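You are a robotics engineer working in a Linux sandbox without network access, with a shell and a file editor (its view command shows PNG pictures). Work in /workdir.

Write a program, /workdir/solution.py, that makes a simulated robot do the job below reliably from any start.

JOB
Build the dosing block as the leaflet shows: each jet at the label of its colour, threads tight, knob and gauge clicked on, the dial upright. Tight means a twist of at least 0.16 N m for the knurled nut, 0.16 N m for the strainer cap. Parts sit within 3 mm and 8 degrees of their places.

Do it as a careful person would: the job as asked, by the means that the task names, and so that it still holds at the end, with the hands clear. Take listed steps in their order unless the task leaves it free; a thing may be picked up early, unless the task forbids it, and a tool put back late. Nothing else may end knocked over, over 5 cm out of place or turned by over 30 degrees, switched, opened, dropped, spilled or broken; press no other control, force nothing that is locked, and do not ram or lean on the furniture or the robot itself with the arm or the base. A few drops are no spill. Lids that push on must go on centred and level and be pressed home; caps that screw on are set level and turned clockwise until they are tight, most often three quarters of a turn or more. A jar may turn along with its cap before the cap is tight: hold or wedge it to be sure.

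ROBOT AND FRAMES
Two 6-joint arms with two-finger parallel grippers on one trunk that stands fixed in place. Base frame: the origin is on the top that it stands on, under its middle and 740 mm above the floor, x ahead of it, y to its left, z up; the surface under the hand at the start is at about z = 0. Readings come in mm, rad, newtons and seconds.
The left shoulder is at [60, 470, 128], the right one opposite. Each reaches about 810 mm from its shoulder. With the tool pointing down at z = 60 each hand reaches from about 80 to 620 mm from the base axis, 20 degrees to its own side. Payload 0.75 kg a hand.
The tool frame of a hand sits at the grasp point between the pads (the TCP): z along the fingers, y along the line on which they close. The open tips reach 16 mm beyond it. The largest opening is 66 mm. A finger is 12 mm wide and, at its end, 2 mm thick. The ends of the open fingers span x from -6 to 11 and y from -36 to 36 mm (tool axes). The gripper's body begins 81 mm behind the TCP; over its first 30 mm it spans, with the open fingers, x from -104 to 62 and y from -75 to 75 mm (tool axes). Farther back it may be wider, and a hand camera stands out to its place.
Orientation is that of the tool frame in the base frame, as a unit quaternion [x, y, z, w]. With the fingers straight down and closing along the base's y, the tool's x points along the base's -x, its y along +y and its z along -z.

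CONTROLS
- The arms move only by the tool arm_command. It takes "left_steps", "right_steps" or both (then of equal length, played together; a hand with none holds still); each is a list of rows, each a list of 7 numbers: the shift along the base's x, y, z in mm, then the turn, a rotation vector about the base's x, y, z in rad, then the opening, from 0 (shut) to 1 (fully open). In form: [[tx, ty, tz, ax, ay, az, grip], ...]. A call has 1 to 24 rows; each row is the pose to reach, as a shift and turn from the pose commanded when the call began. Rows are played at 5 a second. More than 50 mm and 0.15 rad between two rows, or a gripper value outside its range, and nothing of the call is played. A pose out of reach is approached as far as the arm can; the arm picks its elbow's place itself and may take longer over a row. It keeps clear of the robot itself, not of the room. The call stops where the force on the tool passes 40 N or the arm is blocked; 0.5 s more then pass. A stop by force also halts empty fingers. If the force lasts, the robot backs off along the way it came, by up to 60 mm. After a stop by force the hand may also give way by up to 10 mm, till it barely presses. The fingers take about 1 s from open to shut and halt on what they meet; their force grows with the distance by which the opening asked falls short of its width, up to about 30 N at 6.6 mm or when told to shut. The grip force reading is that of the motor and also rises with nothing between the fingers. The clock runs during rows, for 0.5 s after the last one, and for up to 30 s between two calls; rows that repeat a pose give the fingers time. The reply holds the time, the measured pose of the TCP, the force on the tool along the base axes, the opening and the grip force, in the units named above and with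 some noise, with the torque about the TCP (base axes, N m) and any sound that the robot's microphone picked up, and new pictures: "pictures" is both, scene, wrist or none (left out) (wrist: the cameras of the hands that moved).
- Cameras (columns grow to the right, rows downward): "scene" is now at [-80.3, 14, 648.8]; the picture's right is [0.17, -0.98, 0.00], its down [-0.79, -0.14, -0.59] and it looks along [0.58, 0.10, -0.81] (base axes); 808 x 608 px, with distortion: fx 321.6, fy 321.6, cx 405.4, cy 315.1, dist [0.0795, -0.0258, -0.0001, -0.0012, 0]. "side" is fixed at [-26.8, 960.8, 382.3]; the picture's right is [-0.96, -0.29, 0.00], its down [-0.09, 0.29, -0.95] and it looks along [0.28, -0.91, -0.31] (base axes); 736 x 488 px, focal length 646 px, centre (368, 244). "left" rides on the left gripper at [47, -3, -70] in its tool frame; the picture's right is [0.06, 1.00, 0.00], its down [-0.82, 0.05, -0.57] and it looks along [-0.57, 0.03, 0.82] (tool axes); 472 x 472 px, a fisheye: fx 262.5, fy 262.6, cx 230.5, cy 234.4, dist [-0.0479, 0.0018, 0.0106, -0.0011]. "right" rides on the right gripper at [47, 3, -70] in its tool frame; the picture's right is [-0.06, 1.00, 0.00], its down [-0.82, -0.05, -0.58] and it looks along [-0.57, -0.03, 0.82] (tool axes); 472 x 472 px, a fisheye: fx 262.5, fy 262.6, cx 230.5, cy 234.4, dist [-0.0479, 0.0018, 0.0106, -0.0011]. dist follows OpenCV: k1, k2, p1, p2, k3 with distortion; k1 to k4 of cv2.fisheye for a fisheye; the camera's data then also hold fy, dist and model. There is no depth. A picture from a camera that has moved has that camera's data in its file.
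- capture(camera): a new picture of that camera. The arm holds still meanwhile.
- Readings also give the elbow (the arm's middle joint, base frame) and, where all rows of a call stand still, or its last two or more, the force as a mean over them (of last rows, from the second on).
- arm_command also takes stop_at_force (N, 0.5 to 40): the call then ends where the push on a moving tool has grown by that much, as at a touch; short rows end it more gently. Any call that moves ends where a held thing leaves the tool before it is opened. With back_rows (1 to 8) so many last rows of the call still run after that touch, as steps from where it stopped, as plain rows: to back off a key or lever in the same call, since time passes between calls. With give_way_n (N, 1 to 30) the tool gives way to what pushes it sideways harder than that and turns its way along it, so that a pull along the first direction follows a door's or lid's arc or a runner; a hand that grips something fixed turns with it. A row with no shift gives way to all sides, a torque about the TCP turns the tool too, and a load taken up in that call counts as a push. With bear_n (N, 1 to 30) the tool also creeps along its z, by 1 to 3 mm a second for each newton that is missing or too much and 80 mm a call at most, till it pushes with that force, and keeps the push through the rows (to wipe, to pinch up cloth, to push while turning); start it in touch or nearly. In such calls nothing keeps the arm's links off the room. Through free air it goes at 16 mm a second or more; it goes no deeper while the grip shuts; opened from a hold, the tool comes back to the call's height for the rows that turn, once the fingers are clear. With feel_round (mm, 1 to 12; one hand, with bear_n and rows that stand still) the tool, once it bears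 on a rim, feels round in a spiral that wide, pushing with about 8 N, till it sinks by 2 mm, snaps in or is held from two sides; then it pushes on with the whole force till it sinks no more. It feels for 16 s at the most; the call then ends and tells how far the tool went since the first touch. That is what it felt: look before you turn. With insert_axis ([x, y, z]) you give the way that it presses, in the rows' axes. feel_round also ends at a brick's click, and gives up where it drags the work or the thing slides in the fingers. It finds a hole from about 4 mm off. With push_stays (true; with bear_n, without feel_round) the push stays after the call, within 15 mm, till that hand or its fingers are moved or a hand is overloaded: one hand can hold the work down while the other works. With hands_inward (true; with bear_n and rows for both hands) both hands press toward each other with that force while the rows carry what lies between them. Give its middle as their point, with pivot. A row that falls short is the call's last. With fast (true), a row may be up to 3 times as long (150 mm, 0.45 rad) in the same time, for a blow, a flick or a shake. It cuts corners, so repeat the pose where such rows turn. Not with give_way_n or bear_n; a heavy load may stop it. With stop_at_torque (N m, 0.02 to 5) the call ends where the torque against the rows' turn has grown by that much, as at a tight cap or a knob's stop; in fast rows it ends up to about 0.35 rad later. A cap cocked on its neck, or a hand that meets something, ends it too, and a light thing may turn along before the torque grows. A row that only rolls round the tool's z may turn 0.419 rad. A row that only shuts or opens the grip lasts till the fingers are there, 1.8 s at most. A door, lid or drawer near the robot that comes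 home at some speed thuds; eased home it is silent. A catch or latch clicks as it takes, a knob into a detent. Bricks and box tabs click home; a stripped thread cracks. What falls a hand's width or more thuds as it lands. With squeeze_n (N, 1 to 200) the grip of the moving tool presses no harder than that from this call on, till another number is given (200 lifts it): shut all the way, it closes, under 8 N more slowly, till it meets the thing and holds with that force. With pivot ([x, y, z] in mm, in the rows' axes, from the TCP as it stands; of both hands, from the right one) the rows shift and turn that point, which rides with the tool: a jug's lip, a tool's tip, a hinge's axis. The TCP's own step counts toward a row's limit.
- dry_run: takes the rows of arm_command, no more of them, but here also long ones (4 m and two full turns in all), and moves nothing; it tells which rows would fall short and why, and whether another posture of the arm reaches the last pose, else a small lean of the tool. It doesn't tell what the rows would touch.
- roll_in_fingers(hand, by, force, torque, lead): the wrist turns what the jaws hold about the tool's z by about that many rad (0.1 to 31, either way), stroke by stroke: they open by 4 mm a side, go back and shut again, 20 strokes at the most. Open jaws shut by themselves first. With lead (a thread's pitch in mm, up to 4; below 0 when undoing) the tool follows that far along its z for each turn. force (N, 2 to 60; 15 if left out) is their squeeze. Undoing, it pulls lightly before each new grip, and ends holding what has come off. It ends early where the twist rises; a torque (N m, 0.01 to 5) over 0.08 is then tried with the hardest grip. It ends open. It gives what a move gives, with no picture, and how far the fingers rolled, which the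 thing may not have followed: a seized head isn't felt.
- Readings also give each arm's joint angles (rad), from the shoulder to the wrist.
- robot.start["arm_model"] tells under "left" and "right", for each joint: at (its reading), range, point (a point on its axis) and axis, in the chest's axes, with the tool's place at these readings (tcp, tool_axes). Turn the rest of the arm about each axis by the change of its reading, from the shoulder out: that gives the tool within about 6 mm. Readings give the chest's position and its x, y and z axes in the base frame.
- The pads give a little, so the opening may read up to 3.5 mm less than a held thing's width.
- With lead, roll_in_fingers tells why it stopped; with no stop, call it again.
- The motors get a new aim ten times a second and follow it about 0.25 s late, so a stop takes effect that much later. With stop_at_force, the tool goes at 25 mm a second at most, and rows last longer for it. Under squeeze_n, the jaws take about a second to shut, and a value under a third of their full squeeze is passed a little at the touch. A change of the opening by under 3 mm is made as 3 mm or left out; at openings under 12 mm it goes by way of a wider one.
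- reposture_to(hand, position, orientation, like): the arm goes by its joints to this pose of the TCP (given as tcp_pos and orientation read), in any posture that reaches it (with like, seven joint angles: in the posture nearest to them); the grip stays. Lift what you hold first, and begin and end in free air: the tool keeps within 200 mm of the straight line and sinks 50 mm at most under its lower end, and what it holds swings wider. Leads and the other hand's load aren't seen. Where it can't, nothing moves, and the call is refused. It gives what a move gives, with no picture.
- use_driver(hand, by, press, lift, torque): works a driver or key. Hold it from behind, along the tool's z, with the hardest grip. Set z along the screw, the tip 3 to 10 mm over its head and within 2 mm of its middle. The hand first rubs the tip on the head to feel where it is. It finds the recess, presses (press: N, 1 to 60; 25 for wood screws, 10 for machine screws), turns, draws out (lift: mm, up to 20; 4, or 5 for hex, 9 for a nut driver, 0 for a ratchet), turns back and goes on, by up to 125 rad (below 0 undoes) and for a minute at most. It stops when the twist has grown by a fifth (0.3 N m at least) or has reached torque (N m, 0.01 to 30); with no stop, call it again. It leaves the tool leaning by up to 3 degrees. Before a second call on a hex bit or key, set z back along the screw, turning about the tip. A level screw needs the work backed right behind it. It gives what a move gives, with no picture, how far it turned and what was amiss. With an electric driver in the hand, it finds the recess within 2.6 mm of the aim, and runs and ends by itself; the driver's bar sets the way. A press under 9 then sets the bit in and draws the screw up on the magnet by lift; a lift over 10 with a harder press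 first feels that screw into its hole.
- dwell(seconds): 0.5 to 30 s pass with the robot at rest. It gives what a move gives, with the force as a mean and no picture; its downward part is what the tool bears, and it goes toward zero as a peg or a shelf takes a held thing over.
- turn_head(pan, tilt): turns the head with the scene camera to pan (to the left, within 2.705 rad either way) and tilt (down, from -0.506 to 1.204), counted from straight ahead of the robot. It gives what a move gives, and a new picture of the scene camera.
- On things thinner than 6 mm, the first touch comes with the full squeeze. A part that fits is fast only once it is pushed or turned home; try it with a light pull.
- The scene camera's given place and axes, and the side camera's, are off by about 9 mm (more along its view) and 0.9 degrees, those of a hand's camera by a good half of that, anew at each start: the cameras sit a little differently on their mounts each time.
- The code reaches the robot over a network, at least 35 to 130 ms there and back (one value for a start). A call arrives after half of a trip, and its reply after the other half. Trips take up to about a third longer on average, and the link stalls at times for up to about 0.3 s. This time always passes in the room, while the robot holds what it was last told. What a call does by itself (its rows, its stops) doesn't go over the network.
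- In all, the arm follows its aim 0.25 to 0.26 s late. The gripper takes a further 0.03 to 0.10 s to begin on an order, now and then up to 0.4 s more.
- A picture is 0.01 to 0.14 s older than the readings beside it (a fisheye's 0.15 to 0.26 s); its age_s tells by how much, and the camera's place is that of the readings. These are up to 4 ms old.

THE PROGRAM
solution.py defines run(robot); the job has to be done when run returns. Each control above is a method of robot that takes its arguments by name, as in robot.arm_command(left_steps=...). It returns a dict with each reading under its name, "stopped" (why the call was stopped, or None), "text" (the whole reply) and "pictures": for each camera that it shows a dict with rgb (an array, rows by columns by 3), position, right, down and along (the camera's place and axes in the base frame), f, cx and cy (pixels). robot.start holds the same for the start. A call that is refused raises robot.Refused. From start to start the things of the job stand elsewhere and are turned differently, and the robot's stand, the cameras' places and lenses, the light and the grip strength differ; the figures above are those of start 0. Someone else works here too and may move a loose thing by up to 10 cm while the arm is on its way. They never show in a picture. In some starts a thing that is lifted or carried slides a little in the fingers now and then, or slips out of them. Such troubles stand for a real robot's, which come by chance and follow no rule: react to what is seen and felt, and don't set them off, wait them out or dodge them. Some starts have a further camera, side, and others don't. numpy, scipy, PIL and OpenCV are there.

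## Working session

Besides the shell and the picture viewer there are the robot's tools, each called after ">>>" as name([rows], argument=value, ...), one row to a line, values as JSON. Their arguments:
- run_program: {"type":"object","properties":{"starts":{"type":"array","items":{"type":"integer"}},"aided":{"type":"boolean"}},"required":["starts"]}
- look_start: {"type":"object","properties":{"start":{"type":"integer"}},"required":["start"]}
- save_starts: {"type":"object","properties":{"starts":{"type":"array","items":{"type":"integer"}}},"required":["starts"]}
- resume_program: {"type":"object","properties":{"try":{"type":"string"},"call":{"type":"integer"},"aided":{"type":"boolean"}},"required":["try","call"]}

Start 0 reads:
time_s: 0.0
left_tcp_pos: [349.6, 477.1, 291.2]
left_orientation: [0.0, 1.0, 0.001, -0.006]
left_ft_force: [0.6, 0.7, 0.0]
left_wrist_torque: [0.01, -0.02, -0.02]
left_opening: 66.0
left_grip_force: 0.0
left_joint angles: [-0.024, -0.204, 0.0, 1.583, -0.002, 1.775, -0.024]
left_elbow: [58.2, 470.0, 433.9]
right_tcp_pos: [395.6, -468.8, 203.8]
right_orientation: [0.0, 1.0, 0.001, -0.006]
right_ft_force: [0.9, -0.2, -0.4]
right_wrist_torque: [-0.01, -0.03, 0.03]
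right_opening: 66.0
right_grip_force: 0.0
right_joint angles: [0.002, -0.066, 0.0, 1.731, 0.002, 1.491, 0.002]
right_elbow: [98.8, -470.1, 430.9]
chest position: [-0.1, -0.1, 128.1]
chest axes: [[1.0, 0.0, 0.0], [0.0, 1.0, 0.0], [0.0, 0.0, 1.0]]
head pan, tilt: [0.175, 0.939]
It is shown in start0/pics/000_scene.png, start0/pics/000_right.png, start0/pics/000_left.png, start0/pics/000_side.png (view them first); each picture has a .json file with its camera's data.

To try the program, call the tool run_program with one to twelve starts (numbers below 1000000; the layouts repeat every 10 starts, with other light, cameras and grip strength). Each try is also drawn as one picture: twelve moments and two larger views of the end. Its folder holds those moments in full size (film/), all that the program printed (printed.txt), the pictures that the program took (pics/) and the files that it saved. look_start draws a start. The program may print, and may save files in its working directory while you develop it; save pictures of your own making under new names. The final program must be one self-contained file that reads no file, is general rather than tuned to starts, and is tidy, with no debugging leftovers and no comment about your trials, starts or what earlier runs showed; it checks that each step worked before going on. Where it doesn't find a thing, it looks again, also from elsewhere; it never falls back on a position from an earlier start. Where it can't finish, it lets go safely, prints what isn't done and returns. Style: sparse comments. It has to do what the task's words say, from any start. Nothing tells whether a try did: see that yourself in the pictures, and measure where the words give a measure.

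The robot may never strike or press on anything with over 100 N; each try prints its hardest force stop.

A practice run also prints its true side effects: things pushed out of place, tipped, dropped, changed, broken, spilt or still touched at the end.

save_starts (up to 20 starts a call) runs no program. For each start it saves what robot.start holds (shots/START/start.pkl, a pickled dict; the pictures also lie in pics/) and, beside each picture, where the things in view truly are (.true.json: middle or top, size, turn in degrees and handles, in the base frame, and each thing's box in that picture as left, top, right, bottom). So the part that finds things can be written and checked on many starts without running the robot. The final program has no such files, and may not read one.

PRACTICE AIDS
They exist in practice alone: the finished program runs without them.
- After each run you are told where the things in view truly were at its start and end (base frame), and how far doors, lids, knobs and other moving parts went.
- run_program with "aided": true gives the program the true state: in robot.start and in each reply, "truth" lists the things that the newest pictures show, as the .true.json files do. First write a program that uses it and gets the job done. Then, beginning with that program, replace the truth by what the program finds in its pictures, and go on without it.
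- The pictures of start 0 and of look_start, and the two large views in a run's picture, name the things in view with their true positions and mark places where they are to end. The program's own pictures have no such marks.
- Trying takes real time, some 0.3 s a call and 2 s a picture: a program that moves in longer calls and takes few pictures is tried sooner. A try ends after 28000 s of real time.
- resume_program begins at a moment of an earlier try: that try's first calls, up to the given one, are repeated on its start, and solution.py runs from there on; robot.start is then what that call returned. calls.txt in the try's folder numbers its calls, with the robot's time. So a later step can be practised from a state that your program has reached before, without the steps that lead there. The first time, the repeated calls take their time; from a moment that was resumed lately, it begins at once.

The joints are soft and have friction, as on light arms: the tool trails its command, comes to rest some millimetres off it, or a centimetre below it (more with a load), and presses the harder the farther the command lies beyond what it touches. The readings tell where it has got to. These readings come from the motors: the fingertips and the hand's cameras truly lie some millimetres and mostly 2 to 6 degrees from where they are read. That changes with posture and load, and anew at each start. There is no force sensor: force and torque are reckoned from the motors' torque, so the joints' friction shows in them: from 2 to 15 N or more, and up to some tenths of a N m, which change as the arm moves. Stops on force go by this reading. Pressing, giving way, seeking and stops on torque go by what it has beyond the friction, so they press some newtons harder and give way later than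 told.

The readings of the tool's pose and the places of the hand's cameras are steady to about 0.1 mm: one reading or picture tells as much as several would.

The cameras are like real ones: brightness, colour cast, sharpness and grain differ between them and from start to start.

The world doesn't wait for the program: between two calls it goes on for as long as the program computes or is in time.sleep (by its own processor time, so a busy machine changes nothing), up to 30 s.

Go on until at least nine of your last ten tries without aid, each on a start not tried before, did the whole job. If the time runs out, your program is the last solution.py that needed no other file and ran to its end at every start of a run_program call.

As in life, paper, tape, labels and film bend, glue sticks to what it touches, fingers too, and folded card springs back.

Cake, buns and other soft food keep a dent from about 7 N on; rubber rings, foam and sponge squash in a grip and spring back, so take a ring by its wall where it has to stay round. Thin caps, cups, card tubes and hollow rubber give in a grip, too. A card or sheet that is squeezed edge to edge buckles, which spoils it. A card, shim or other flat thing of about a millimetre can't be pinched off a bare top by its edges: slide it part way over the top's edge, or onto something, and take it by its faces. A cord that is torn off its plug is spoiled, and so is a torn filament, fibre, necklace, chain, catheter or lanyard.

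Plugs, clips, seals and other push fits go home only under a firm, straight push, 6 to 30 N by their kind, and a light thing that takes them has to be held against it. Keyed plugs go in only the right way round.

```bash
cd /workdir; ls -laR . | head -50; nproc; free -g; python3 -c "import numpy, scipy, cv2, PIL; print(numpy.__version__, scipy.__version__, cv2.__version__, PIL.__version__)"; python3 --version; cat start0/pics/*.json
```

```text
.:
total 16
drwxr-xr-x  4 agent agent 4096 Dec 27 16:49 .
drwxr-xr-x 22 root  root  4096 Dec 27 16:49 ..
drwxr-xr-x  2 agent agent 4096 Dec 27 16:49 pics
drwxr-xr-x  3 agent agent 4096 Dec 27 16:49 start0

./pics:
total 8
drwxr-xr-x 2 agent agent 4096 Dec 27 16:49 .
drwxr-xr-x 4 agent agent 4096 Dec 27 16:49 ..

./start0:
total 12
drwxr-xr-x 3 agent agent 4096 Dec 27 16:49 .
drwxr-xr-x 4 agent agent 4096 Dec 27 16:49 ..
drwxr-xr-x 2 agent agent 4096 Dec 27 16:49 pics

./start0/pics:
total 2060
drwxr-xr-x 2 agent agent   4096 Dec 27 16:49 .
drwxr-xr-x 3 agent agent   4096 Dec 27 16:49 ..
-rw-r--r-- 1 agent agent    268 Jan  1  1970 000_left.json
-rw-r--r-- 1 agent agent 327798 Jan  1  1970 000_left.png
-rw-r--r-- 1 agent agent    273 Jan  1  1970 000_right.json
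-rw-r--r-- 1 agent agent 325471 Jan  1  1970 000_right.png
-rw-r--r-- 1 agent agent    273 Jan  1  1970 000_scene.json
-rw-r--r-- 1 agent agent 804202 Jan  1  1970 000_scene.png
-rw-r--r-- 1 agent agent    192 Jan  1  1970 000_side.json
-rw-r--r-- 1 agent agent 614489 Jan  1  1970 000_side.png
2
               total        used        free      shared  buff/cache   available
Mem:               3           0           3           0           0           3
Swap:              0           0           0
2.3.5 1.16.1 4.12.0 12.3.0
Python 3.13.15
{"position": [303.0, 475.2, 361.4], "right": [-0.06, 0.9982, 0.0025], "down": [0.8235, 0.0482, 0.5652], "along": [0.564, 0.0359, -0.825], "f": 262.5, "cx": 230.5, "cy": 234.4, "fy": 262.6, "dist": [-0.0479, 0.0018, 0.0106, -0.0011], "model": "fisheye", "age_s": 0.178}{"position": [349.5, -466.5, 275.3], "right": [0.0609, 0.9982, 0.0015], "down": [0.8233, -0.051, 0.5653], "along": [0.5644, -0.0332, -0.8249], "f": 262.5, "cx": 230.5, "cy": 234.4, "fy": 262.6, "dist": [-0.0479, 0.0018, 0.0106, -0.0011], "model": "fisheye", "age_s": 0.237}{"position": [-80.3, 14.0, 648.8], "right": [0.1731, -0.9849, 0.0], "down": [-0.7944, -0.1396, -0.5912], "along": [0.5822, 0.1024, -0.8066], "f": 321.6, "cx": 405.4, "cy": 315.1, "fy": 321.6, "dist": [0.0795, -0.0258, -0.0001, -0.0012, 0], "model": "radial", "age_s": 0.03}{"position": [-26.8, 960.8, 382.3], "right": [-0.957, -0.29, 0.0], "down": [-0.0888, 0.2929, -0.952], "along": [0.2761, -0.9111, -0.3061], "f": 646.1, "cx": 368.0, "cy": 244.0, "age_s": 0.044}
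```

View /workdir/start0/pics/000_scene.png

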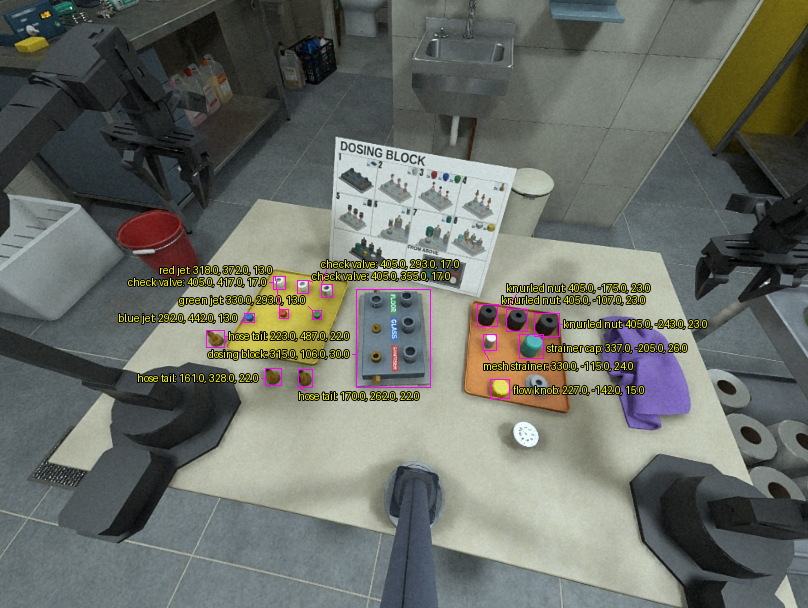

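View /workdir/start0/pics/000_right.png

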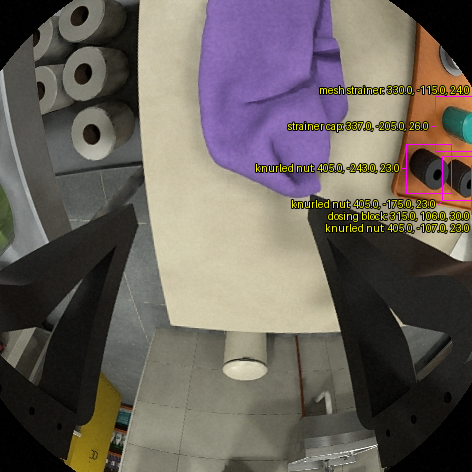

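View /workdir/start0/pics/000_left.png

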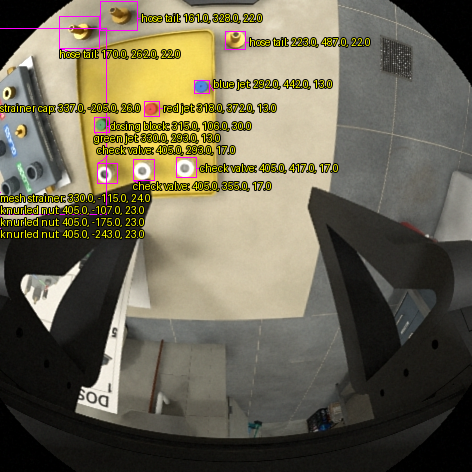

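View /workdir/start0/pics/000_side.png

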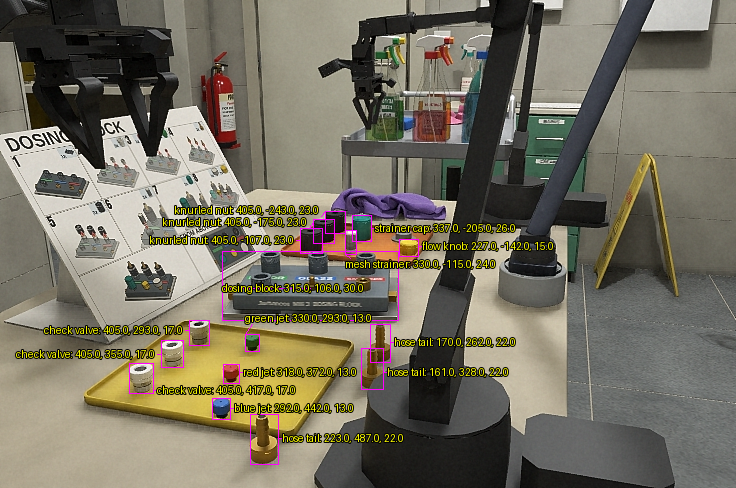

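>>> save_starts(starts=[0,1,2,3,4,5,6,7,8,9,10,11,12,13,14,15,16,17,18,19])

```text
shots/0: start.pkl, pics/000_scene.true.json, pics/000_right.true.json, pics/000_left.true.json, pics/000_side.true.json
shots/1: start.pkl, pics/000_scene.true.json, pics/000_right.true.json, pics/000_left.true.json, pics/000_side.true.json
shots/2: start.pkl, pics/000_scene.true.json, pics/000_right.true.json, pics/000_left.true.json, pics/000_side.true.json
shots/3: start.pkl, pics/000_scene.true.json, pics/000_right.true.json, pics/000_left.true.json, pics/000_side.true.json
shots/4: start.pkl, pics/000_scene.true.json, pics/000_right.true.json, pics/000_left.true.json, pics/000_side.true.json
shots/5: start.pkl, pics/000_scene.true.json, pics/000_right.true.json, pics/000_left.true.json, pics/000_side.true.json
shots/6: start.pkl, pics/000_scene.true.json, pics/000_right.true.json, pics/000_left.true.json, pics/000_side.true.json
shots/7: start.pkl, pics/000_scene.true.json, pics/000_right.true.json, pics/000_left.true.json, pics/000_side.true.json
shots/8: start.pkl, pics/000_scene.true.json, pics/000_right.true.json, pics/000_left.true.json, pics/000_side.true.json
shots/9: start.pkl, pics/000_scene.true.json, pics/000_right.true.json, pics/000_left.true.json, pics/000_side.true.json
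shots/10: start.pkl, pics/000_scene.true.json, pics/000_right.true.json, pics/000_left.true.json, pics/000_side.true.json
shots/11: start.pkl, pics/000_scene.true.json, pics/000_right.true.json, pics/000_left.true.json, pics/000_side.true.json
shots/12: start.pkl, pics/000_scene.true.json, pics/000_right.true.json, pics/000_left.true.json, pics/000_side.true.json
shots/13: start.pkl, pics/000_scene.true.json, pics/000_right.true.json, pics/000_left.true.json, pics/000_side.true.json
shots/14: start.pkl, pics/000_scene.true.json, pics/000_right.true.json, pics/000_left.true.json, pics/000_side.true.json
shots/15: start.pkl, pics/000_scene.true.json, pics/000_right.true.json, pics/000_left.true.json, pics/000_side.true.json
shots/16: start.pkl, pics/000_scene.true.json, pics/000_right.true.json, pics/000_left.true.json, pics/000_side.true.json
shots/17: start.pkl, pics/000_scene.true.json, pics/000_right.true.json, pics/000_left.true.json, pics/000_side.true.json
shots/18: start.pkl, pics/000_scene.true.json, pics/000_right.true.json, pics/000_left.true.json, pics/000_side.true.json
shots/19: start.pkl, pics/000_scene.true.json, pics/000_right.true.json, pics/000_left.true.json, pics/000_side.true.json
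```

>>> look_start(start=1)

```text
time_s: 0.0
left_tcp_pos: [362.2, 397.9, 294.3]
left_orientation: [0.0, 1.0, 0.001, -0.007]
left_ft_force: [0.1, -0.2, -0.2]
left_wrist_torque: [0.0, 0.04, -0.01]
left_opening: 66.0
left_grip_force: 0.0
left_joint angles: [0.234, -0.133, 0.0, 1.499, 0.002, 1.789, 0.234]
left_elbow: [79.2, 465.1, 433.0]
right_tcp_pos: [288.7, -11.3, 221.8]
right_orientation: [-0.002, 1.0, -0.009, -0.004]
right_ft_force: [-0.2, -1.0, -2.2]
right_wrist_torque: [0.07, -0.04, -0.01]
right_opening: 66.0
right_grip_force: 0.0
right_joint angles: [1.108, 0.661, 0.0, 0.592, 0.0, 1.908, 1.105]
right_elbow: [163.2, -263.0, 328.2]
chest position: [0.1, -0.1, 128.0]
chest axes: [[1.0, -0.0002, 0.0], [0.0002, 1.0, 0.0], [0.0, 0.0, 1.0]]
head pan, tilt: [0.017, 1.131]
pictures: runs/002_start1/pics/000_scene.png, runs/002_start1/pics/000_right.png, runs/002_start1/pics/000_left.png, runs/002_start1/pics/000_side.png
```

```bash
cd /workdir; ls -R shots/0; cat shots/0/pics/000_scene.true.json; echo; python3 -c "
import pickle
d=pickle.load(open('shots/0/start.pkl','rb'))
for k,v in d.items():
    if k=='pictures':
        for c,p in v.items(): print(c,{a:(b if a!='rgb' else b.shape) for a,b in p.items()})
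    else: print(k,':',v)
"
```

```text
shots/0:
pics
start.pkl

shots/0/pics:
000_left.json
000_left.png
000_left.true.json
000_right.json
000_right.png
000_right.true.json
000_scene.json
000_scene.png
000_scene.true.json
000_side.json
000_side.png
000_side.true.json
{"time_s": 0.0, "things": [{"name": "dosing block", "centre": [315.0, 106.0, 30.0], "size": [250.0, 156.0, 60.0], "yaw": -166.0, "tilt": 0, "foot_top_z": [0.0, 60.0], "box": [356, 289, 430, 387]}, {"name": "check valve", "centre": [405.0, 417.0, 17.0], "size": [25.0, 25.0, 26.0], "yaw": -90.0, "tilt": 0, "foot_top_z": [4.0, 30.0], "box": [273, 276, 285, 289]}, {"name": "green jet", "centre": [330.0, 293.0, 13.0], "size": [18.0, 18.0, 17.0], "yaw": -90.0, "tilt": 0, "foot_top_z": [4.0, 21.0], "box": [312, 310, 321, 319]}, {"name": "hose tail", "centre": [223.0, 487.0, 22.0], "size": [26.0, 26.0, 43.0], "yaw": 121.0, "tilt": 0, "foot_top_z": [0.0, 43.0], "box": [206, 330, 224, 347]}, {"name": "check valve", "centre": [405.0, 355.0, 17.0], "size": [25.0, 25.0, 26.0], "yaw": -90.0, "tilt": 0, "foot_top_z": [4.0, 30.0], "box": [297, 280, 308, 293]}, {"name": "blue jet", "centre": [292.0, 442.0, 13.0], "size": [18.0, 18.0, 17.0], "yaw": 66.0, "tilt": 0, "foot_top_z": [4.0, 21.0], "box": [244, 313, 254, 322]}, {"name": "hose tail", "centre": [161.0, 328.0, 22.0], "size": [26.0, 26.0, 43.0], "yaw": 124.0, "tilt": 0, "foot_top_z": [0.0, 43.0], "box": [265, 368, 281, 385]}, {"name": "check valve", "centre": [405.0, 293.0, 17.0], "size": [25.0, 25.0, 26.0], "yaw": -90.0, "tilt": 0, "foot_top_z": [4.0, 30.0], "box": [321, 284, 332, 297]}, {"name": "red jet", "centre": [318.0, 372.0, 13.0], "size": [18.0, 18.0, 17.0], "yaw": 178.0, "tilt": 0, "foot_top_z": [4.0, 21.0], "box": [279, 309, 288, 318]}, {"name": "hose tail",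 "centre": [170.0, 262.0, 22.0], "size": [26.0, 26.0, 43.0], "yaw": 39.0, "tilt": 0, "foot_top_z": [0.0, 43.0], "box": [298, 369, 312, 387]}, {"name": "mesh strainer", "centre": [330.0, -115.0, 24.0], "size": [20.0, 20.0, 40.0], "yaw": -90.0, "tilt": 0, "foot_top_z": [4.0, 44.0], "box": [483, 334, 496, 350]}, {"name": "knurled nut", "centre": [405.0, -107.0, 23.0], "size": [38.0, 38.0, 38.0], "yaw": -90.0, "tilt": 0, "foot_top_z": [4.0, 42.0], "box": [477, 304, 497, 326]}, {"name": "knurled nut", "centre": [405.0, -175.0, 23.0], "size": [38.0, 38.0, 38.0], "yaw": -90.0, "tilt": 0, "foot_top_z": [4.0, 42.0], "box": [506, 309, 527, 331]}, {"name": "knurled nut", "centre": [405.0, -243.0, 23.0], "size": [38.0, 38.0, 38.0], "yaw": -90.0, "tilt": 0, "foot_top_z": [4.0, 42.0], "box": [534, 313, 559, 336]}, {"name": "strainer cap", "centre": [337.0, -205.0, 26.0], "size": [38.0, 38.0, 44.0], "yaw": -4.0, "tilt": 0, "foot_top_z": [4.0, 48.0], "box": [519, 334, 543, 358]}, {"name": "flow knob", "centre": [227.0, -142.0, 15.0], "size": [34.0, 34.0, 21.0], "yaw": 34.0, "tilt": 0, "foot_top_z": [4.0, 25.0], "box": [490, 379, 509, 398]}]}
stopped : None
text : time_s: 0.0
left_tcp_pos: [349.6, 477.1, 291.2]
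left_orientation: [0.0, 1.0, 0.001, -0.006]
left_ft_force: [0.6, 0.7, 0.0]
left_wrist_torque: [0.01, -0.02, -0.02]
left_opening: 66.0
left_grip_force: 0.0
left_joint angles: [-0.024, -0.204, 0.0, 1.583, -0.002, 1.775, -0.024]
left_elbow: [58.2, 470.0, 433.9]
right_tcp_pos: [395.6, -468.8, 203.8]
right_orientation: [0.0, 1.0, 0.001, -0.006]
right_ft_force: [0.9, -0.2, -0.4]
right_wrist_torque: [-0.01, -0.03, 0.03]
right_opening: 66.0
right_grip_force: 0.0
right_joint angles: [0.002, -0.066, 0.0, 1.731, 0.002, 1.491, 0.002]
right_elbow: [98.8, -470.1, 430.9]
chest position: [-0.1, -0.1, 128.1]
chest axes: [[1.0, 0.0, 0.0], [0.0, 1.0, 0.0], [0.0, 0.0, 1.0]]
head pan, tilt: [0.175, 0.939]
time_s : 0.0
left_tcp_pos : [349.6, 477.1, 291.2]
left_orientation : [0.0, 1.0, 0.001, -0.006]
left_ft_force : [0.6, 0.7, 0.0]
left_wrist_torque : [0.01, -0.02, -0.02]
left_opening : 66.0
left_grip_force : 0.0
left_joint angles : [-0.024, -0.204, 0.0, 1.583, -0.002, 1.775, -0.024]
left_elbow : [58.2, 470.0, 433.9]
right_tcp_pos : [395.6, -468.8, 203.8]
right_orientation : [0.0, 1.0, 0.001, -0.006]
right_ft_force : [0.9, -0.2, -0.4]
right_wrist_torque : [-0.01, -0.03, 0.03]
right_opening : 66.0
right_grip_force : 0.0
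right_joint angles : [0.002, -0.066, 0.0, 1.731, 0.002, 1.491, 0.002]
right_elbow : [98.8, -470.1, 430.9]
chest position : [-0.1, -0.1, 128.1]
chest axes : [[1.0, 0.0, 0.0], [0.0, 1.0, 0.0], [0.0, 0.0, 1.0]]
head pan, tilt : [0.175, 0.939]
scene {'position': array([-80.3,  14. , 648.8]), 'right': array([ 0.1731, -0.9849,  0.    ]), 'down': array([-0.7944, -0.1396, -0.5912]), 'along': array([ 0.5822,  0.1024, -0.8066]), 'f': 321.6, 'cx': 405.4, 'cy': 315.1, 'fy': 321.6, 'dist': array([ 0.0795, -0.0258, -0.0001, -0.0012,  0.    ]), 'model': 'radial', 'age_s': 0.03, 'rgb': (608, 808, 3)}
right {'position': array([ 349.5, -466.5,  275.3]), 'right': array([0.0609, 0.9982, 0.0015]), 'down': array([ 0.8233, -0.051 ,  0.5653]), 'along': array([ 0.5644, -0.0332, -0.8249]), 'f': 262.5, 'cx': 230.5, 'cy': 234.4, 'fy': 262.6, 'dist': array([-0.0479,  0.0018,  0.0106, -0.0011]), 'model': 'fisheye', 'age_s': 0.237, 'rgb': (472, 472, 3)}
left {'position': array([303. , 475.2, 361.4]), 'right': array([-0.06  ,  0.9982,  0.0025]), 'down': array([0.8235, 0.0482, 0.5652]), 'along': array([ 0.564 ,  0.0359, -0.825 ]), 'f': 262.5, 'cx': 230.5, 'cy': 234.4, 'fy': 262.6, 'dist': array([-0.0479,  0.0018,  0.0106, -0.0011]), 'model': 'fisheye', 'age_s': 0.178, 'rgb': (472, 472, 3)}
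side {'position': array([-26.8, 960.8, 382.3]), 'right': array([-0.957, -0.29 ,  0.   ]), 'down': array([-0.0888,  0.2929, -0.952 ]), 'along': array([ 0.2761, -0.9111, -0.3061]), 'f': 646.1, 'cx': 368.0, 'cy': 244.0, 'age_s': 0.044, 'rgb': (488, 736, 3)}
arm_model : {'left': {'at': [-0.02356, -0.20368, 0.0, 1.58354, -0.00192, 1.775, -0.02391], 'range': [[-3.05433, 3.05433], [-1.81514, 1.22173], [0.0, 0.0], [0.03491, 3.10669], [-3.05433, 3.05433], [-1.8326, 2.19911], [-3.05433, 3.05433]], 'point': [[60.0, 470.0, -48.0], [60.0, 470.0, 0.0], [60.0, 470.0, 0.0], [57.6, 469.9, 305.9], [253.9, 474.6, 343.8], [352.1, 476.9, 362.8], [350.7, 477.1, 258.1]], 'axis': [[0.0, 0.0, -1.0], [-0.0236, 0.9997, 0.0], [0.0, 0.0, 0.0], [-0.0236, 0.9997, 0.0], [-0.9815, -0.0232, -0.1898], [-0.024, 0.9997, 0.002], [0.0132, -0.0016, 0.9999]], 'slides': [False, False, False, False, False, False, False], 'tcp': [349.5, 477.2, 163.1], 'tool_axes': [[-0.9999, -0.0009, 0.0124], [-0.0008, 1.0, 0.0017], [-0.0124, 0.0016, -0.9999]]}, 'right': {'at': [0.00175, -0.06702, 0.0, 1.73067, 0.00209, 1.49051, 0.00122], 'range': [[-3.05433, 3.05433], [-1.81514, 1.22173], [0.0, 0.0], [0.03491, 3.10669], [-3.05433, 3.05433], [-1.8326, 2.19911], [-3.05433, 3.05433]], 'point': [[60.0, -470.0, -48.0], [60.0, -470.0, 0.0], [60.0, -470.0, 0.0], [99.3, -469.9, 303.4], [298.5, -469.6, 284.8], [398.0, -469.4, 275.5], [396.7, -469.2, 170.8]], 'axis': [[0.0, 0.0, 1.0], [-0.0018, 1.0, 0.0], [0.0, 0.0, 0.0], [-0.0018, 1.0, 0.0], [0.9957, 0.0017, -0.0927], [-0.0016, 1.0, 0.0021], [-0.0125, 0.0021, -0.9999]], 'slides': [False, False, False, False, False, False, False], 'tcp': [395.6, -469.0, 75.8], 'tool_axes': [[-0.9999, 0.0004, 0.0117], [0.0004, 1.0, 0.0021], [-0.0117, 0.0021, -0.9999]]}}
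```

View /workdir/runs/002_start1/pics/000_scene.png

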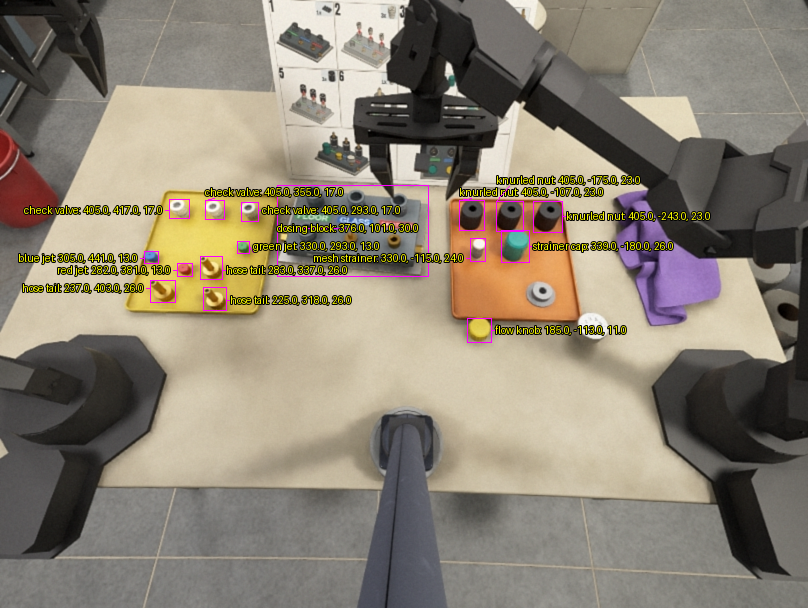

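View /workdir/runs/002_start1/pics/000_right.png

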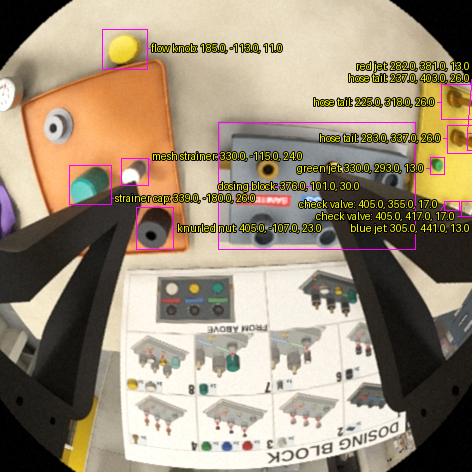

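```bash
cd /workdir; python3 -c "
import json,pickle,glob
for s in range(20):
    th={}
    for f in glob.glob(f'shots/{s}/pics/*.true.json'):
        for t in json.load(open(f))['things']:
            th[(t['name'],tuple(t['centre']))]=t
    d=pickle.load(open(f'shots/{s}/start.pkl','rb'))
    print('START',s,[k for k in d if k in('scene','side','left','right')], d['left_tcp_pos'],d['right_tcp_pos'],d['head pan, tilt'],d['scene']['position'],d['scene']['f'],d['left']['f'], d['chest position'])
    if s<12:
      for k,t in sorted(th.items()):
        print('   ',t['name'],t['centre'],t['size'],t['yaw'],t['tilt'],t['foot_top_z'],{a:b for a,b in t.items() if a not in('name','centre','size','yaw','tilt','foot_top_z','box')})
"
python3 -c "
from PIL import Image
for k in range(3):
    W=Image.new('RGB',(808*2,608*2))
    for i in range(4):
        W.paste(Image.open(f'/workdir/shots/{k*4+i}/pics/000_scene.png'),((i%2)*808,(i//2)*608))
    W.save(f'/workdir/pics/scenes{k}.png')
"
```

```text
Traceback (most recent call last):
  File "<string>", line 9, in <module>
    print('START',s,[k for k in d if k in('scene','side','left','right')], d['left_tcp_pos'],d['right_tcp_pos'],d['head pan, tilt'],d['scene']['position'],d['scene']['f'],d['left']['f'], d['chest position'])
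                                                                                                                                    ~^^^^^^^^^
KeyError: 'scene'
```

```bash
cd /workdir; python3 -c "
import pickle
d=pickle.load(open('shots/0/start.pkl','rb')); print(list(d.keys()), list(d['pictures'].keys()))"
python3 -c "
import json,pickle,glob
for s in range(20):
    th={}
    for f in glob.glob(f'shots/{s}/pics/*.true.json'):
        for t in json.load(open(f))['things']:
            th[(t['name'],tuple(t['centre']))]=t
    d=pickle.load(open(f'shots/{s}/start.pkl','rb'));P=d['pictures']
    print('START',s,list(P), d['left_tcp_pos'],d['right_tcp_pos'],d['head pan, tilt'],P['scene']['position'],P['scene']['f'],P['left']['f'], d['chest position'])
    if s<12:
      for k,t in sorted(th.items()):
        print('   ',t['name'],t['centre'],t['size'] if s<2 else '',t['yaw'],t['tilt'] or '',{a:b for a,b in t.items() if a not in('name','centre','size','yaw','tilt','foot_top_z','box')} or '')
"
```

```text
['stopped', 'text', 'time_s', 'left_tcp_pos', 'left_orientation', 'left_ft_force', 'left_wrist_torque', 'left_opening', 'left_grip_force', 'left_joint angles', 'left_elbow', 'right_tcp_pos', 'right_orientation', 'right_ft_force', 'right_wrist_torque', 'right_opening', 'right_grip_force', 'right_joint angles', 'right_elbow', 'chest position', 'chest axes', 'head pan, tilt', 'pictures', 'arm_model'] ['scene', 'right', 'left', 'side']
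START 0 ['scene', 'right', 'left', 'side'] [349.6, 477.1, 291.2] [395.6, -468.8, 203.8] [0.175, 0.939] [-80.3  14.  648.8] 321.6 262.5 [-0.1, -0.1, 128.1]
    blue jet [292.0, 442.0, 13.0] [18.0, 18.0, 17.0] 66.0  
    check valve [405.0, 293.0, 17.0] [25.0, 25.0, 26.0] -90.0  
    check valve [405.0, 355.0, 17.0] [25.0, 25.0, 26.0] -90.0  
    check valve [405.0, 417.0, 17.0] [25.0, 25.0, 26.0] -90.0  
    dosing block [315.0, 106.0, 30.0] [250.0, 156.0, 60.0] -166.0  
    flow knob [227.0, -142.0, 15.0] [34.0, 34.0, 21.0] 34.0  
    green jet [330.0, 293.0, 13.0] [18.0, 18.0, 17.0] -90.0  
    hose tail [161.0, 328.0, 22.0] [26.0, 26.0, 43.0] 124.0  
    hose tail [170.0, 262.0, 22.0] [26.0, 26.0, 43.0] 39.0  
    hose tail [223.0, 487.0, 22.0] [26.0, 26.0, 43.0] 121.0  
    knurled nut [405.0, -243.0, 23.0] [38.0, 38.0, 38.0] -90.0  
    knurled nut [405.0, -175.0, 23.0] [38.0, 38.0, 38.0] -90.0  
    knurled nut [405.0, -107.0, 23.0] [38.0, 38.0, 38.0] -90.0  
    mesh strainer [330.0, -115.0, 24.0] [20.0, 20.0, 40.0] -90.0  
    red jet [318.0, 372.0, 13.0] [18.0, 18.0, 17.0] 178.0  
    strainer cap [337.0, -205.0, 26.0] [38.0, 38.0, 44.0] -4.0  
START 1 ['scene', 'right', 'left', 'side'] [362.2, 397.9, 294.3] [288.7, -11.3, 221.8] [0.017, 1.131] [-93.6   1.2 634.6] 418.6 262.5 [0.1, -0.1, 128.0]
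    blue jet [305.0, 441.0, 13.0] [18.0, 18.0, 17.0] -155.0  
    check valve [405.0, 293.0, 17.0] [25.0, 25.0, 26.0] -90.0  
    check valve [405.0, 355.0, 17.0] [25.0, 25.0, 26.0] -90.0  
    check valve [405.0, 417.0, 17.0] [25.0, 25.0, 26.0] -90.0  
    dosing block [376.0, 101.0, 30.0] [250.0, 156.0, 60.0] -95.0  
    flow knob [185.0, -113.0, 11.0] [34.0, 34.0, 21.0] 101.0  
    green jet [330.0, 293.0, 13.0] [18.0, 18.0, 17.0] -90.0  
    hose tail [225.0, 318.0, 26.0] [26.0, 26.0, 43.0] 86.0  
    hose tail [237.0, 403.0, 26.0] [26.0, 26.0, 43.0] -178.0  
    hose tail [283.0, 337.0, 26.0] [26.0, 26.0, 43.0] 102.0  
    knurled nut [405.0, -243.0, 23.0] [38.0, 38.0, 38.0] -90.0  
    knurled nut [405.0, -175.0, 23.0] [38.0, 38.0, 38.0] -90.0  
    knurled nut [405.0, -107.0, 23.0] [38.0, 38.0, 38.0] -90.0  
    mesh strainer [330.0, -115.0, 24.0] [20.0, 20.0, 40.0] -90.0  
    red jet [282.0, 381.0, 13.0] [18.0, 18.0, 17.0] 159.0  
    strainer cap [339.0, -180.0, 26.0] [38.0, 38.0, 44.0] -19.0  
START 2 ['scene', 'right', 'left', 'side'] [312.8, 277.7, 305.5] [288.4, -19.5, 223.0] [0.342, 1.04] [-89.7  25.1 639.2] 361.6 262.5 [0.1, -0.0, 127.9]
    blue jet [276.0, 487.0, 9.0]  -107.0  
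    check valve [405.0, 293.0, 17.0]  -90.0  
    check valve [405.0, 355.0, 17.0]  -90.0  
    check valve [405.0, 417.0, 17.0]  -90.0  
    dosing block [307.0, 100.0, 30.0]  -163.0  
    flow knob [259.0, -155.0, 15.0]  25.0  
    green jet [330.0, 293.0, 13.0]  -90.0  
    hose tail [167.0, 348.0, 22.0]  13.0  
    hose tail [182.0, 244.0, 22.0]  -142.0  
    hose tail [300.0, 398.0, 26.0]  -173.0  
    knurled nut [405.0, -243.0, 23.0]  -90.0  
    knurled nut [405.0, -175.0, 23.0]  -90.0  
    knurled nut [405.0, -107.0, 23.0]  -90.0  
    mesh strainer [330.0, -115.0, 24.0]  -90.0  
    red jet [330.0, 355.0, 13.0]  -90.0  
    strainer cap [322.0, -202.0, 26.0]  -104.0  
START 3 ['scene', 'right', 'left', 'side'] [333.2, 471.6, 251.4] [395.4, -469.3, 203.1] [0.094, 0.934] [-79.1   7.6 649.1] 377.5 262.5 [-0.0, 0.0, 128.0]
    blue jet [330.0, 467.0, 13.0]  -90.0  
    check valve [405.0, 343.0, 17.0]  -90.0  
    check valve [405.0, 405.0, 17.0]  -90.0  
    check valve [405.0, 467.0, 17.0]  -90.0  
    dosing block [357.0, 150.0, 30.0]  -85.0  
    flow knob [173.0, -22.0, 11.0]  9.0  
    green jet [330.0, 343.0, 13.0]  -90.0  
    hose tail [176.0, 299.0, 22.0]  102.0  
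    hose tail [278.0, 457.0, 26.0]  103.0  
    hose tail [287.0, 356.0, 26.0]  25.0  
    knurled nut [405.0, -193.0, 23.0]  -90.0  
    knurled nut [405.0, -125.0, 23.0]  -90.0  
    knurled nut [405.0, -57.0, 23.0]  -90.0  
    mesh strainer [330.0, -65.0, 24.0]  -90.0  
    red jet [327.0, 426.0, 13.0]  -134.0  
    strainer cap [345.0, -254.0, 22.0]  130.0  
START 4 ['scene', 'right', 'left', 'side'] [289.2, 357.4, 261.0] [288.6, -11.5, 222.2] [0.169, 1.012] [-85.4  12.8 643.1] 335.0 262.5 [-0.0, -0.0, 127.8]
    blue jet [316.0, 421.0, 13.0]  -38.0  
    check valve [405.0, 293.0, 17.0]  -90.0  
    check valve [405.0, 355.0, 17.0]  -90.0  
    check valve [405.0, 417.0, 17.0]  -90.0  
    dosing block [281.0, 112.0, 30.0]  -3.0  
    flow knob [233.0, -164.0, 15.0]  -93.0  
    green jet [330.0, 293.0, 13.0]  -90.0  
    hose tail [171.0, 253.0, 22.0]  124.0  
    hose tail [180.0, 347.0, 22.0]  78.0  
    hose tail [240.0, 398.0, 26.0]  -37.0  
    knurled nut [405.0, -243.0, 23.0]  -90.0  
    knurled nut [405.0, -175.0, 23.0]  -90.0  
    knurled nut [405.0, -107.0, 23.0]  -90.0  
    mesh strainer [330.0, -115.0, 24.0]  -90.0  
    red jet [299.0, 330.0, 13.0]  -50.0  
    strainer cap [345.0, -226.0, 26.0]  -172.0  
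START 5 ['scene', 'right', 'left', 'side'] [355.4, 394.6, 276.6] [395.4, -470.4, 203.1] [0.382, 1.021] [-90.4  28.  642.4] 309.8 262.5 [0.2, 0.2, 128.1]
    blue jet [330.0, 486.0, 13.0]  -172.0 90 
    check valve [403.0, 342.0, 17.0]  -91.0  
    check valve [404.0, 404.0, 17.0]  -91.0  
    check valve [404.0, 466.0, 17.0]  -90.0  
    dosing block [331.0, 98.0, 30.0]  -173.0  
    flow knob [175.0, -97.0, 11.0]  57.0  
    green jet [328.0, 343.0, 13.0]  -90.0  
    hose tail [165.0, 349.0, 22.0]  52.0  
    hose tail [248.0, 400.0, 26.0]  -24.0  
    hose tail [254.0, 482.0, 26.0]  21.0  
    knurled nut [405.0, -193.0, 23.0]  -90.0  
    knurled nut [405.0, -125.0, 23.0]  -90.0  
    knurled nut [405.0, -57.0, 23.0]  -90.0  
    mesh strainer [330.0, -65.0, 24.0]  -90.0  
    red jet [292.0, 398.0, 13.0]  37.0  
    strainer cap [289.0, -262.0, 22.0]  105.0  
START 6 ['scene', 'right', 'left', 'side'] [283.6, 307.6, 303.8] [288.7, 2.5, 221.9] [0.295, 1.011] [-87.5  22.2 643.2] 403.7 262.5 [0.0, -0.0, 128.0]
    blue jet [277.0, 481.0, 9.0]  145.0  
    check valve [405.0, 293.0, 17.0]  -90.0  
    check valve [405.0, 355.0, 17.0]  -90.0  
    check valve [405.0, 417.0, 17.0]  -90.0  
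    dosing block [273.0, 91.0, 30.0]  177.0  
    flow knob [163.0, -161.0, 11.0]  164.0  
    green jet [330.0, 293.0, 13.0]  -90.0  
    hose tail [180.0, 309.0, 22.0]  -112.0  
    hose tail [232.0, 292.0, 26.0]  -143.0  
    hose tail [271.0, 383.0, 26.0]  -166.0  
    knurled nut [405.0, -243.0, 23.0]  -90.0  
    knurled nut [405.0, -175.0, 23.0]  -90.0  
    knurled nut [405.0, -107.0, 23.0]  -90.0  
    mesh strainer [330.0, -115.0, 24.0]  -90.0  
    red jet [310.0, 356.0, 13.0]  167.0  
    strainer cap [330.0, -225.0, 26.0]  -90.0  
START 7 ['scene', 'right', 'left', 'side'] [300.1, 371.8, 292.2] [288.9, -4.3, 221.4] [0.199, 1.15] [-96.4  12.9 633.4] 417.2 262.5 [-0.3, -0.2, 128.0]
    blue jet [285.0, 484.0, 9.0]  -1.0 90 
    check valve [405.0, 293.0, 17.0]  -90.0  
    check valve [405.0, 355.0, 17.0]  -90.0  
    check valve [405.0, 417.0, 17.0]  -90.0  
    dosing block [335.0, 78.0, 30.0]  -86.0  
    flow knob [160.0, -157.0, 11.0]  -144.0  
    green jet [330.0, 293.0, 13.0]  -90.0  
    hose tail [189.0, 317.0, 22.0]  14.0  
    hose tail [255.0, 293.0, 26.0]  -90.0  
    hose tail [322.0, 489.0, 22.0]  171.0  
    knurled nut [405.0, -243.0, 23.0]  -90.0  
    knurled nut [405.0, -175.0, 23.0]  -90.0  
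    knurled nut [405.0, -107.0, 23.0]  -90.0  
    mesh strainer [330.0, -115.0, 24.0]  -90.0  
    red jet [304.0, 353.0, 13.0]  73.0  
    strainer cap [348.0, -169.0, 26.0]  -170.0  
START 8 ['scene', 'right', 'left', 'side'] [402.2, 415.7, 287.2] [396.0, -469.5, 203.7] [0.286, 1.073] [-91.9  20.1 638.6] 385.2 262.5 [-0.1, 0.0, 127.9]
    blue jet [281.0, 494.0, 9.0]  56.0  
    check valve [405.0, 293.0, 17.0]  -90.0  
    check valve [405.0, 355.0, 17.0]  -90.0  
    check valve [405.0, 417.0, 17.0]  -90.0  
    dosing block [346.0, 94.0, 30.0]  -94.0  
    flow knob [179.0, -109.0, 11.0]  154.0  
    green jet [330.0, 293.0, 13.0]  -90.0  
    hose tail [165.0, 293.0, 22.0]  -27.0  
    hose tail [191.0, 343.0, 22.0]  73.0  
    hose tail [226.0, 473.0, 22.0]  104.0  
    knurled nut [405.0, -243.0, 23.0]  -90.0  
    knurled nut [405.0, -175.0, 23.0]  -90.0  
    knurled nut [405.0, -107.0, 23.0]  -90.0  
    mesh strainer [330.0, -115.0, 24.0]  -90.0  
    red jet [277.0, 402.0, 13.0]  -84.0  
    strainer cap [93.0, -224.0, 22.0]  78.0  
START 9 ['scene', 'right', 'left', 'side'] [323.2, 371.6, 311.2] [395.4, -470.9, 203.3] [0.293, 1.201] [-102.1   17.5  630.2] 367.3 262.5 [-0.1, -0.0, 128.0]
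    blue jet [319.0, 450.0, 13.0]  54.0 5 
    check valve [405.0, 293.0, 17.0]  -90.0  
    check valve [405.0, 355.0, 17.0]  -90.0  
    check valve [405.0, 417.0, 17.0]  -90.0  
    dosing block [301.0, 109.0, 30.0]  6.0  
    flow knob [151.0, -101.0, 11.0]  87.0  
    green jet [330.0, 293.0, 13.0]  -90.0  
    hose tail [162.0, 304.0, 22.0]  169.0  
    hose tail [173.0, 352.0, 22.0]  -101.0  
    hose tail [190.0, 461.0, 22.0]  -71.0  
    knurled nut [405.0, -243.0, 23.0]  -90.0  
    knurled nut [405.0, -175.0, 23.0]  -90.0  
    knurled nut [405.0, -107.0, 23.0]  -90.0  
    mesh strainer [330.0, -115.0, 24.0]  -90.0  
    red jet [330.0, 355.0, 13.0]  -90.0  
    strainer cap [110.0, -205.0, 22.0]  110.0  
START 10 ['scene', 'right', 'left', 'side'] [340.4, 389.9, 256.0] [395.6, -469.2, 203.8] [0.337, 1.025] [-89.4  24.7 642.2] 332.7 262.5 [0.1, 0.1, 128.1]
    blue jet [292.0, 442.0, 13.0]  66.0  
    check valve [405.0, 293.0, 17.0]  -90.0  
    check valve [405.0, 355.0, 17.0]  -90.0  
    check valve [405.0, 417.0, 17.0]  -90.0  
    dosing block [315.0, 106.0, 30.0]  -166.0  
    flow knob [227.0, -142.0, 15.0]  34.0  
    green jet [330.0, 293.0, 13.0]  -90.0  
    hose tail [161.0, 328.0, 22.0]  124.0  
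    hose tail [170.0, 262.0, 22.0]  39.0  
    hose tail [223.0, 487.0, 22.0]  121.0  
    knurled nut [405.0, -243.0, 23.0]  -90.0  
    knurled nut [405.0, -175.0, 23.0]  -90.0  
    knurled nut [405.0, -107.0, 23.0]  -90.0  
    mesh strainer [330.0, -115.0, 24.0]  -90.0  
    red jet [318.0, 372.0, 13.0]  178.0  
    strainer cap [337.0, -205.0, 26.0]  -4.0  
START 11 ['scene', 'right', 'left', 'side'] [328.3, 418.9, 341.6] [288.5, -16.1, 222.0] [0.087, 1.049] [-87.3   6.3 640.4] 394.3 262.5 [-0.1, 0.1, 127.8]
    blue jet [305.0, 441.0, 13.0]  -155.0  
    check valve [405.0, 293.0, 17.0]  -90.0  
    check valve [405.0, 355.0, 17.0]  -90.0  
    check valve [405.0, 417.0, 17.0]  -90.0  
    dosing block [376.0, 101.0, 30.0]  -95.0  
    flow knob [185.0, -113.0, 11.0]  101.0  
    green jet [330.0, 293.0, 13.0]  -90.0  
    hose tail [225.0, 318.0, 26.0]  86.0  
    hose tail [237.0, 403.0, 26.0]  -178.0  
    hose tail [283.0, 337.0, 26.0]  102.0  
    knurled nut [405.0, -243.0, 23.0]  -90.0  
    knurled nut [405.0, -175.0, 23.0]  -90.0  
    knurled nut [405.0, -107.0, 23.0]  -90.0  
    mesh strainer [330.0, -115.0, 24.0]  -90.0  
    red jet [282.0, 381.0, 13.0]  159.0  
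    strainer cap [339.0, -180.0, 26.0]  -19.0  
START 12 ['scene', 'right', 'left', 'side'] [370.4, 467.4, 315.5] [396.1, -470.7, 204.1] [0.318, 1.14] [-97.7  20.4 634. ] 308.0 262.5 [-0.1, 0.2, 128.1]
START 13 ['scene', 'right', 'left', 'side'] [271.9, 395.9, 324.1] [395.5, -469.5, 203.0] [0.241, 1.049] [-89.2  17.3 640.4] 350.1 262.5 [0.0, 0.1, 128.0]
START 14 ['scene', 'right', 'left', 'side'] [335.6, 470.1, 265.0] [288.8, -7.8, 222.0] [0.353, 1.072] [-93.2  24.6 638.8] 311.9 262.5 [0.1, 0.2, 127.9]
START 15 ['scene', 'right', 'left', 'side'] [334.0, 470.4, 250.1] [395.3, -470.5, 203.1] [0.22, 1.124] [-94.7  14.6 635.1] 393.7 262.5 [-0.1, 0.1, 127.9]
START 16 ['scene', 'right', 'left', 'side'] [299.2, 329.9, 325.7] [288.5, 3.9, 221.2] [0.328, 0.984] [-86.5  25.1 645.2] 377.0 262.5 [-0.0, -0.1, 128.1]
START 17 ['scene', 'right', 'left', 'side'] [349.5, 395.6, 258.4] [395.7, -470.8, 203.9] [0.199, 0.962] [-82.3  15.7 646.9] 313.1 262.5 [-0.0, -0.1, 128.1]
START 18 ['scene', 'right', 'left', 'side'] [278.5, 373.6, 273.6] [395.9, -469.4, 203.7] [0.164, 1.084] [-90.8  11.5 637.8] 314.9 262.5 [0.0, 0.0, 128.1]
START 19 ['scene', 'right', 'left', 'side'] [289.7, 386.2, 258.6] [395.4, -470.9, 203.3] [0.25, 1.168] [-98.6  15.6 632.3] 322.6 262.5 [-0.0, 0.0, 127.8]
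```

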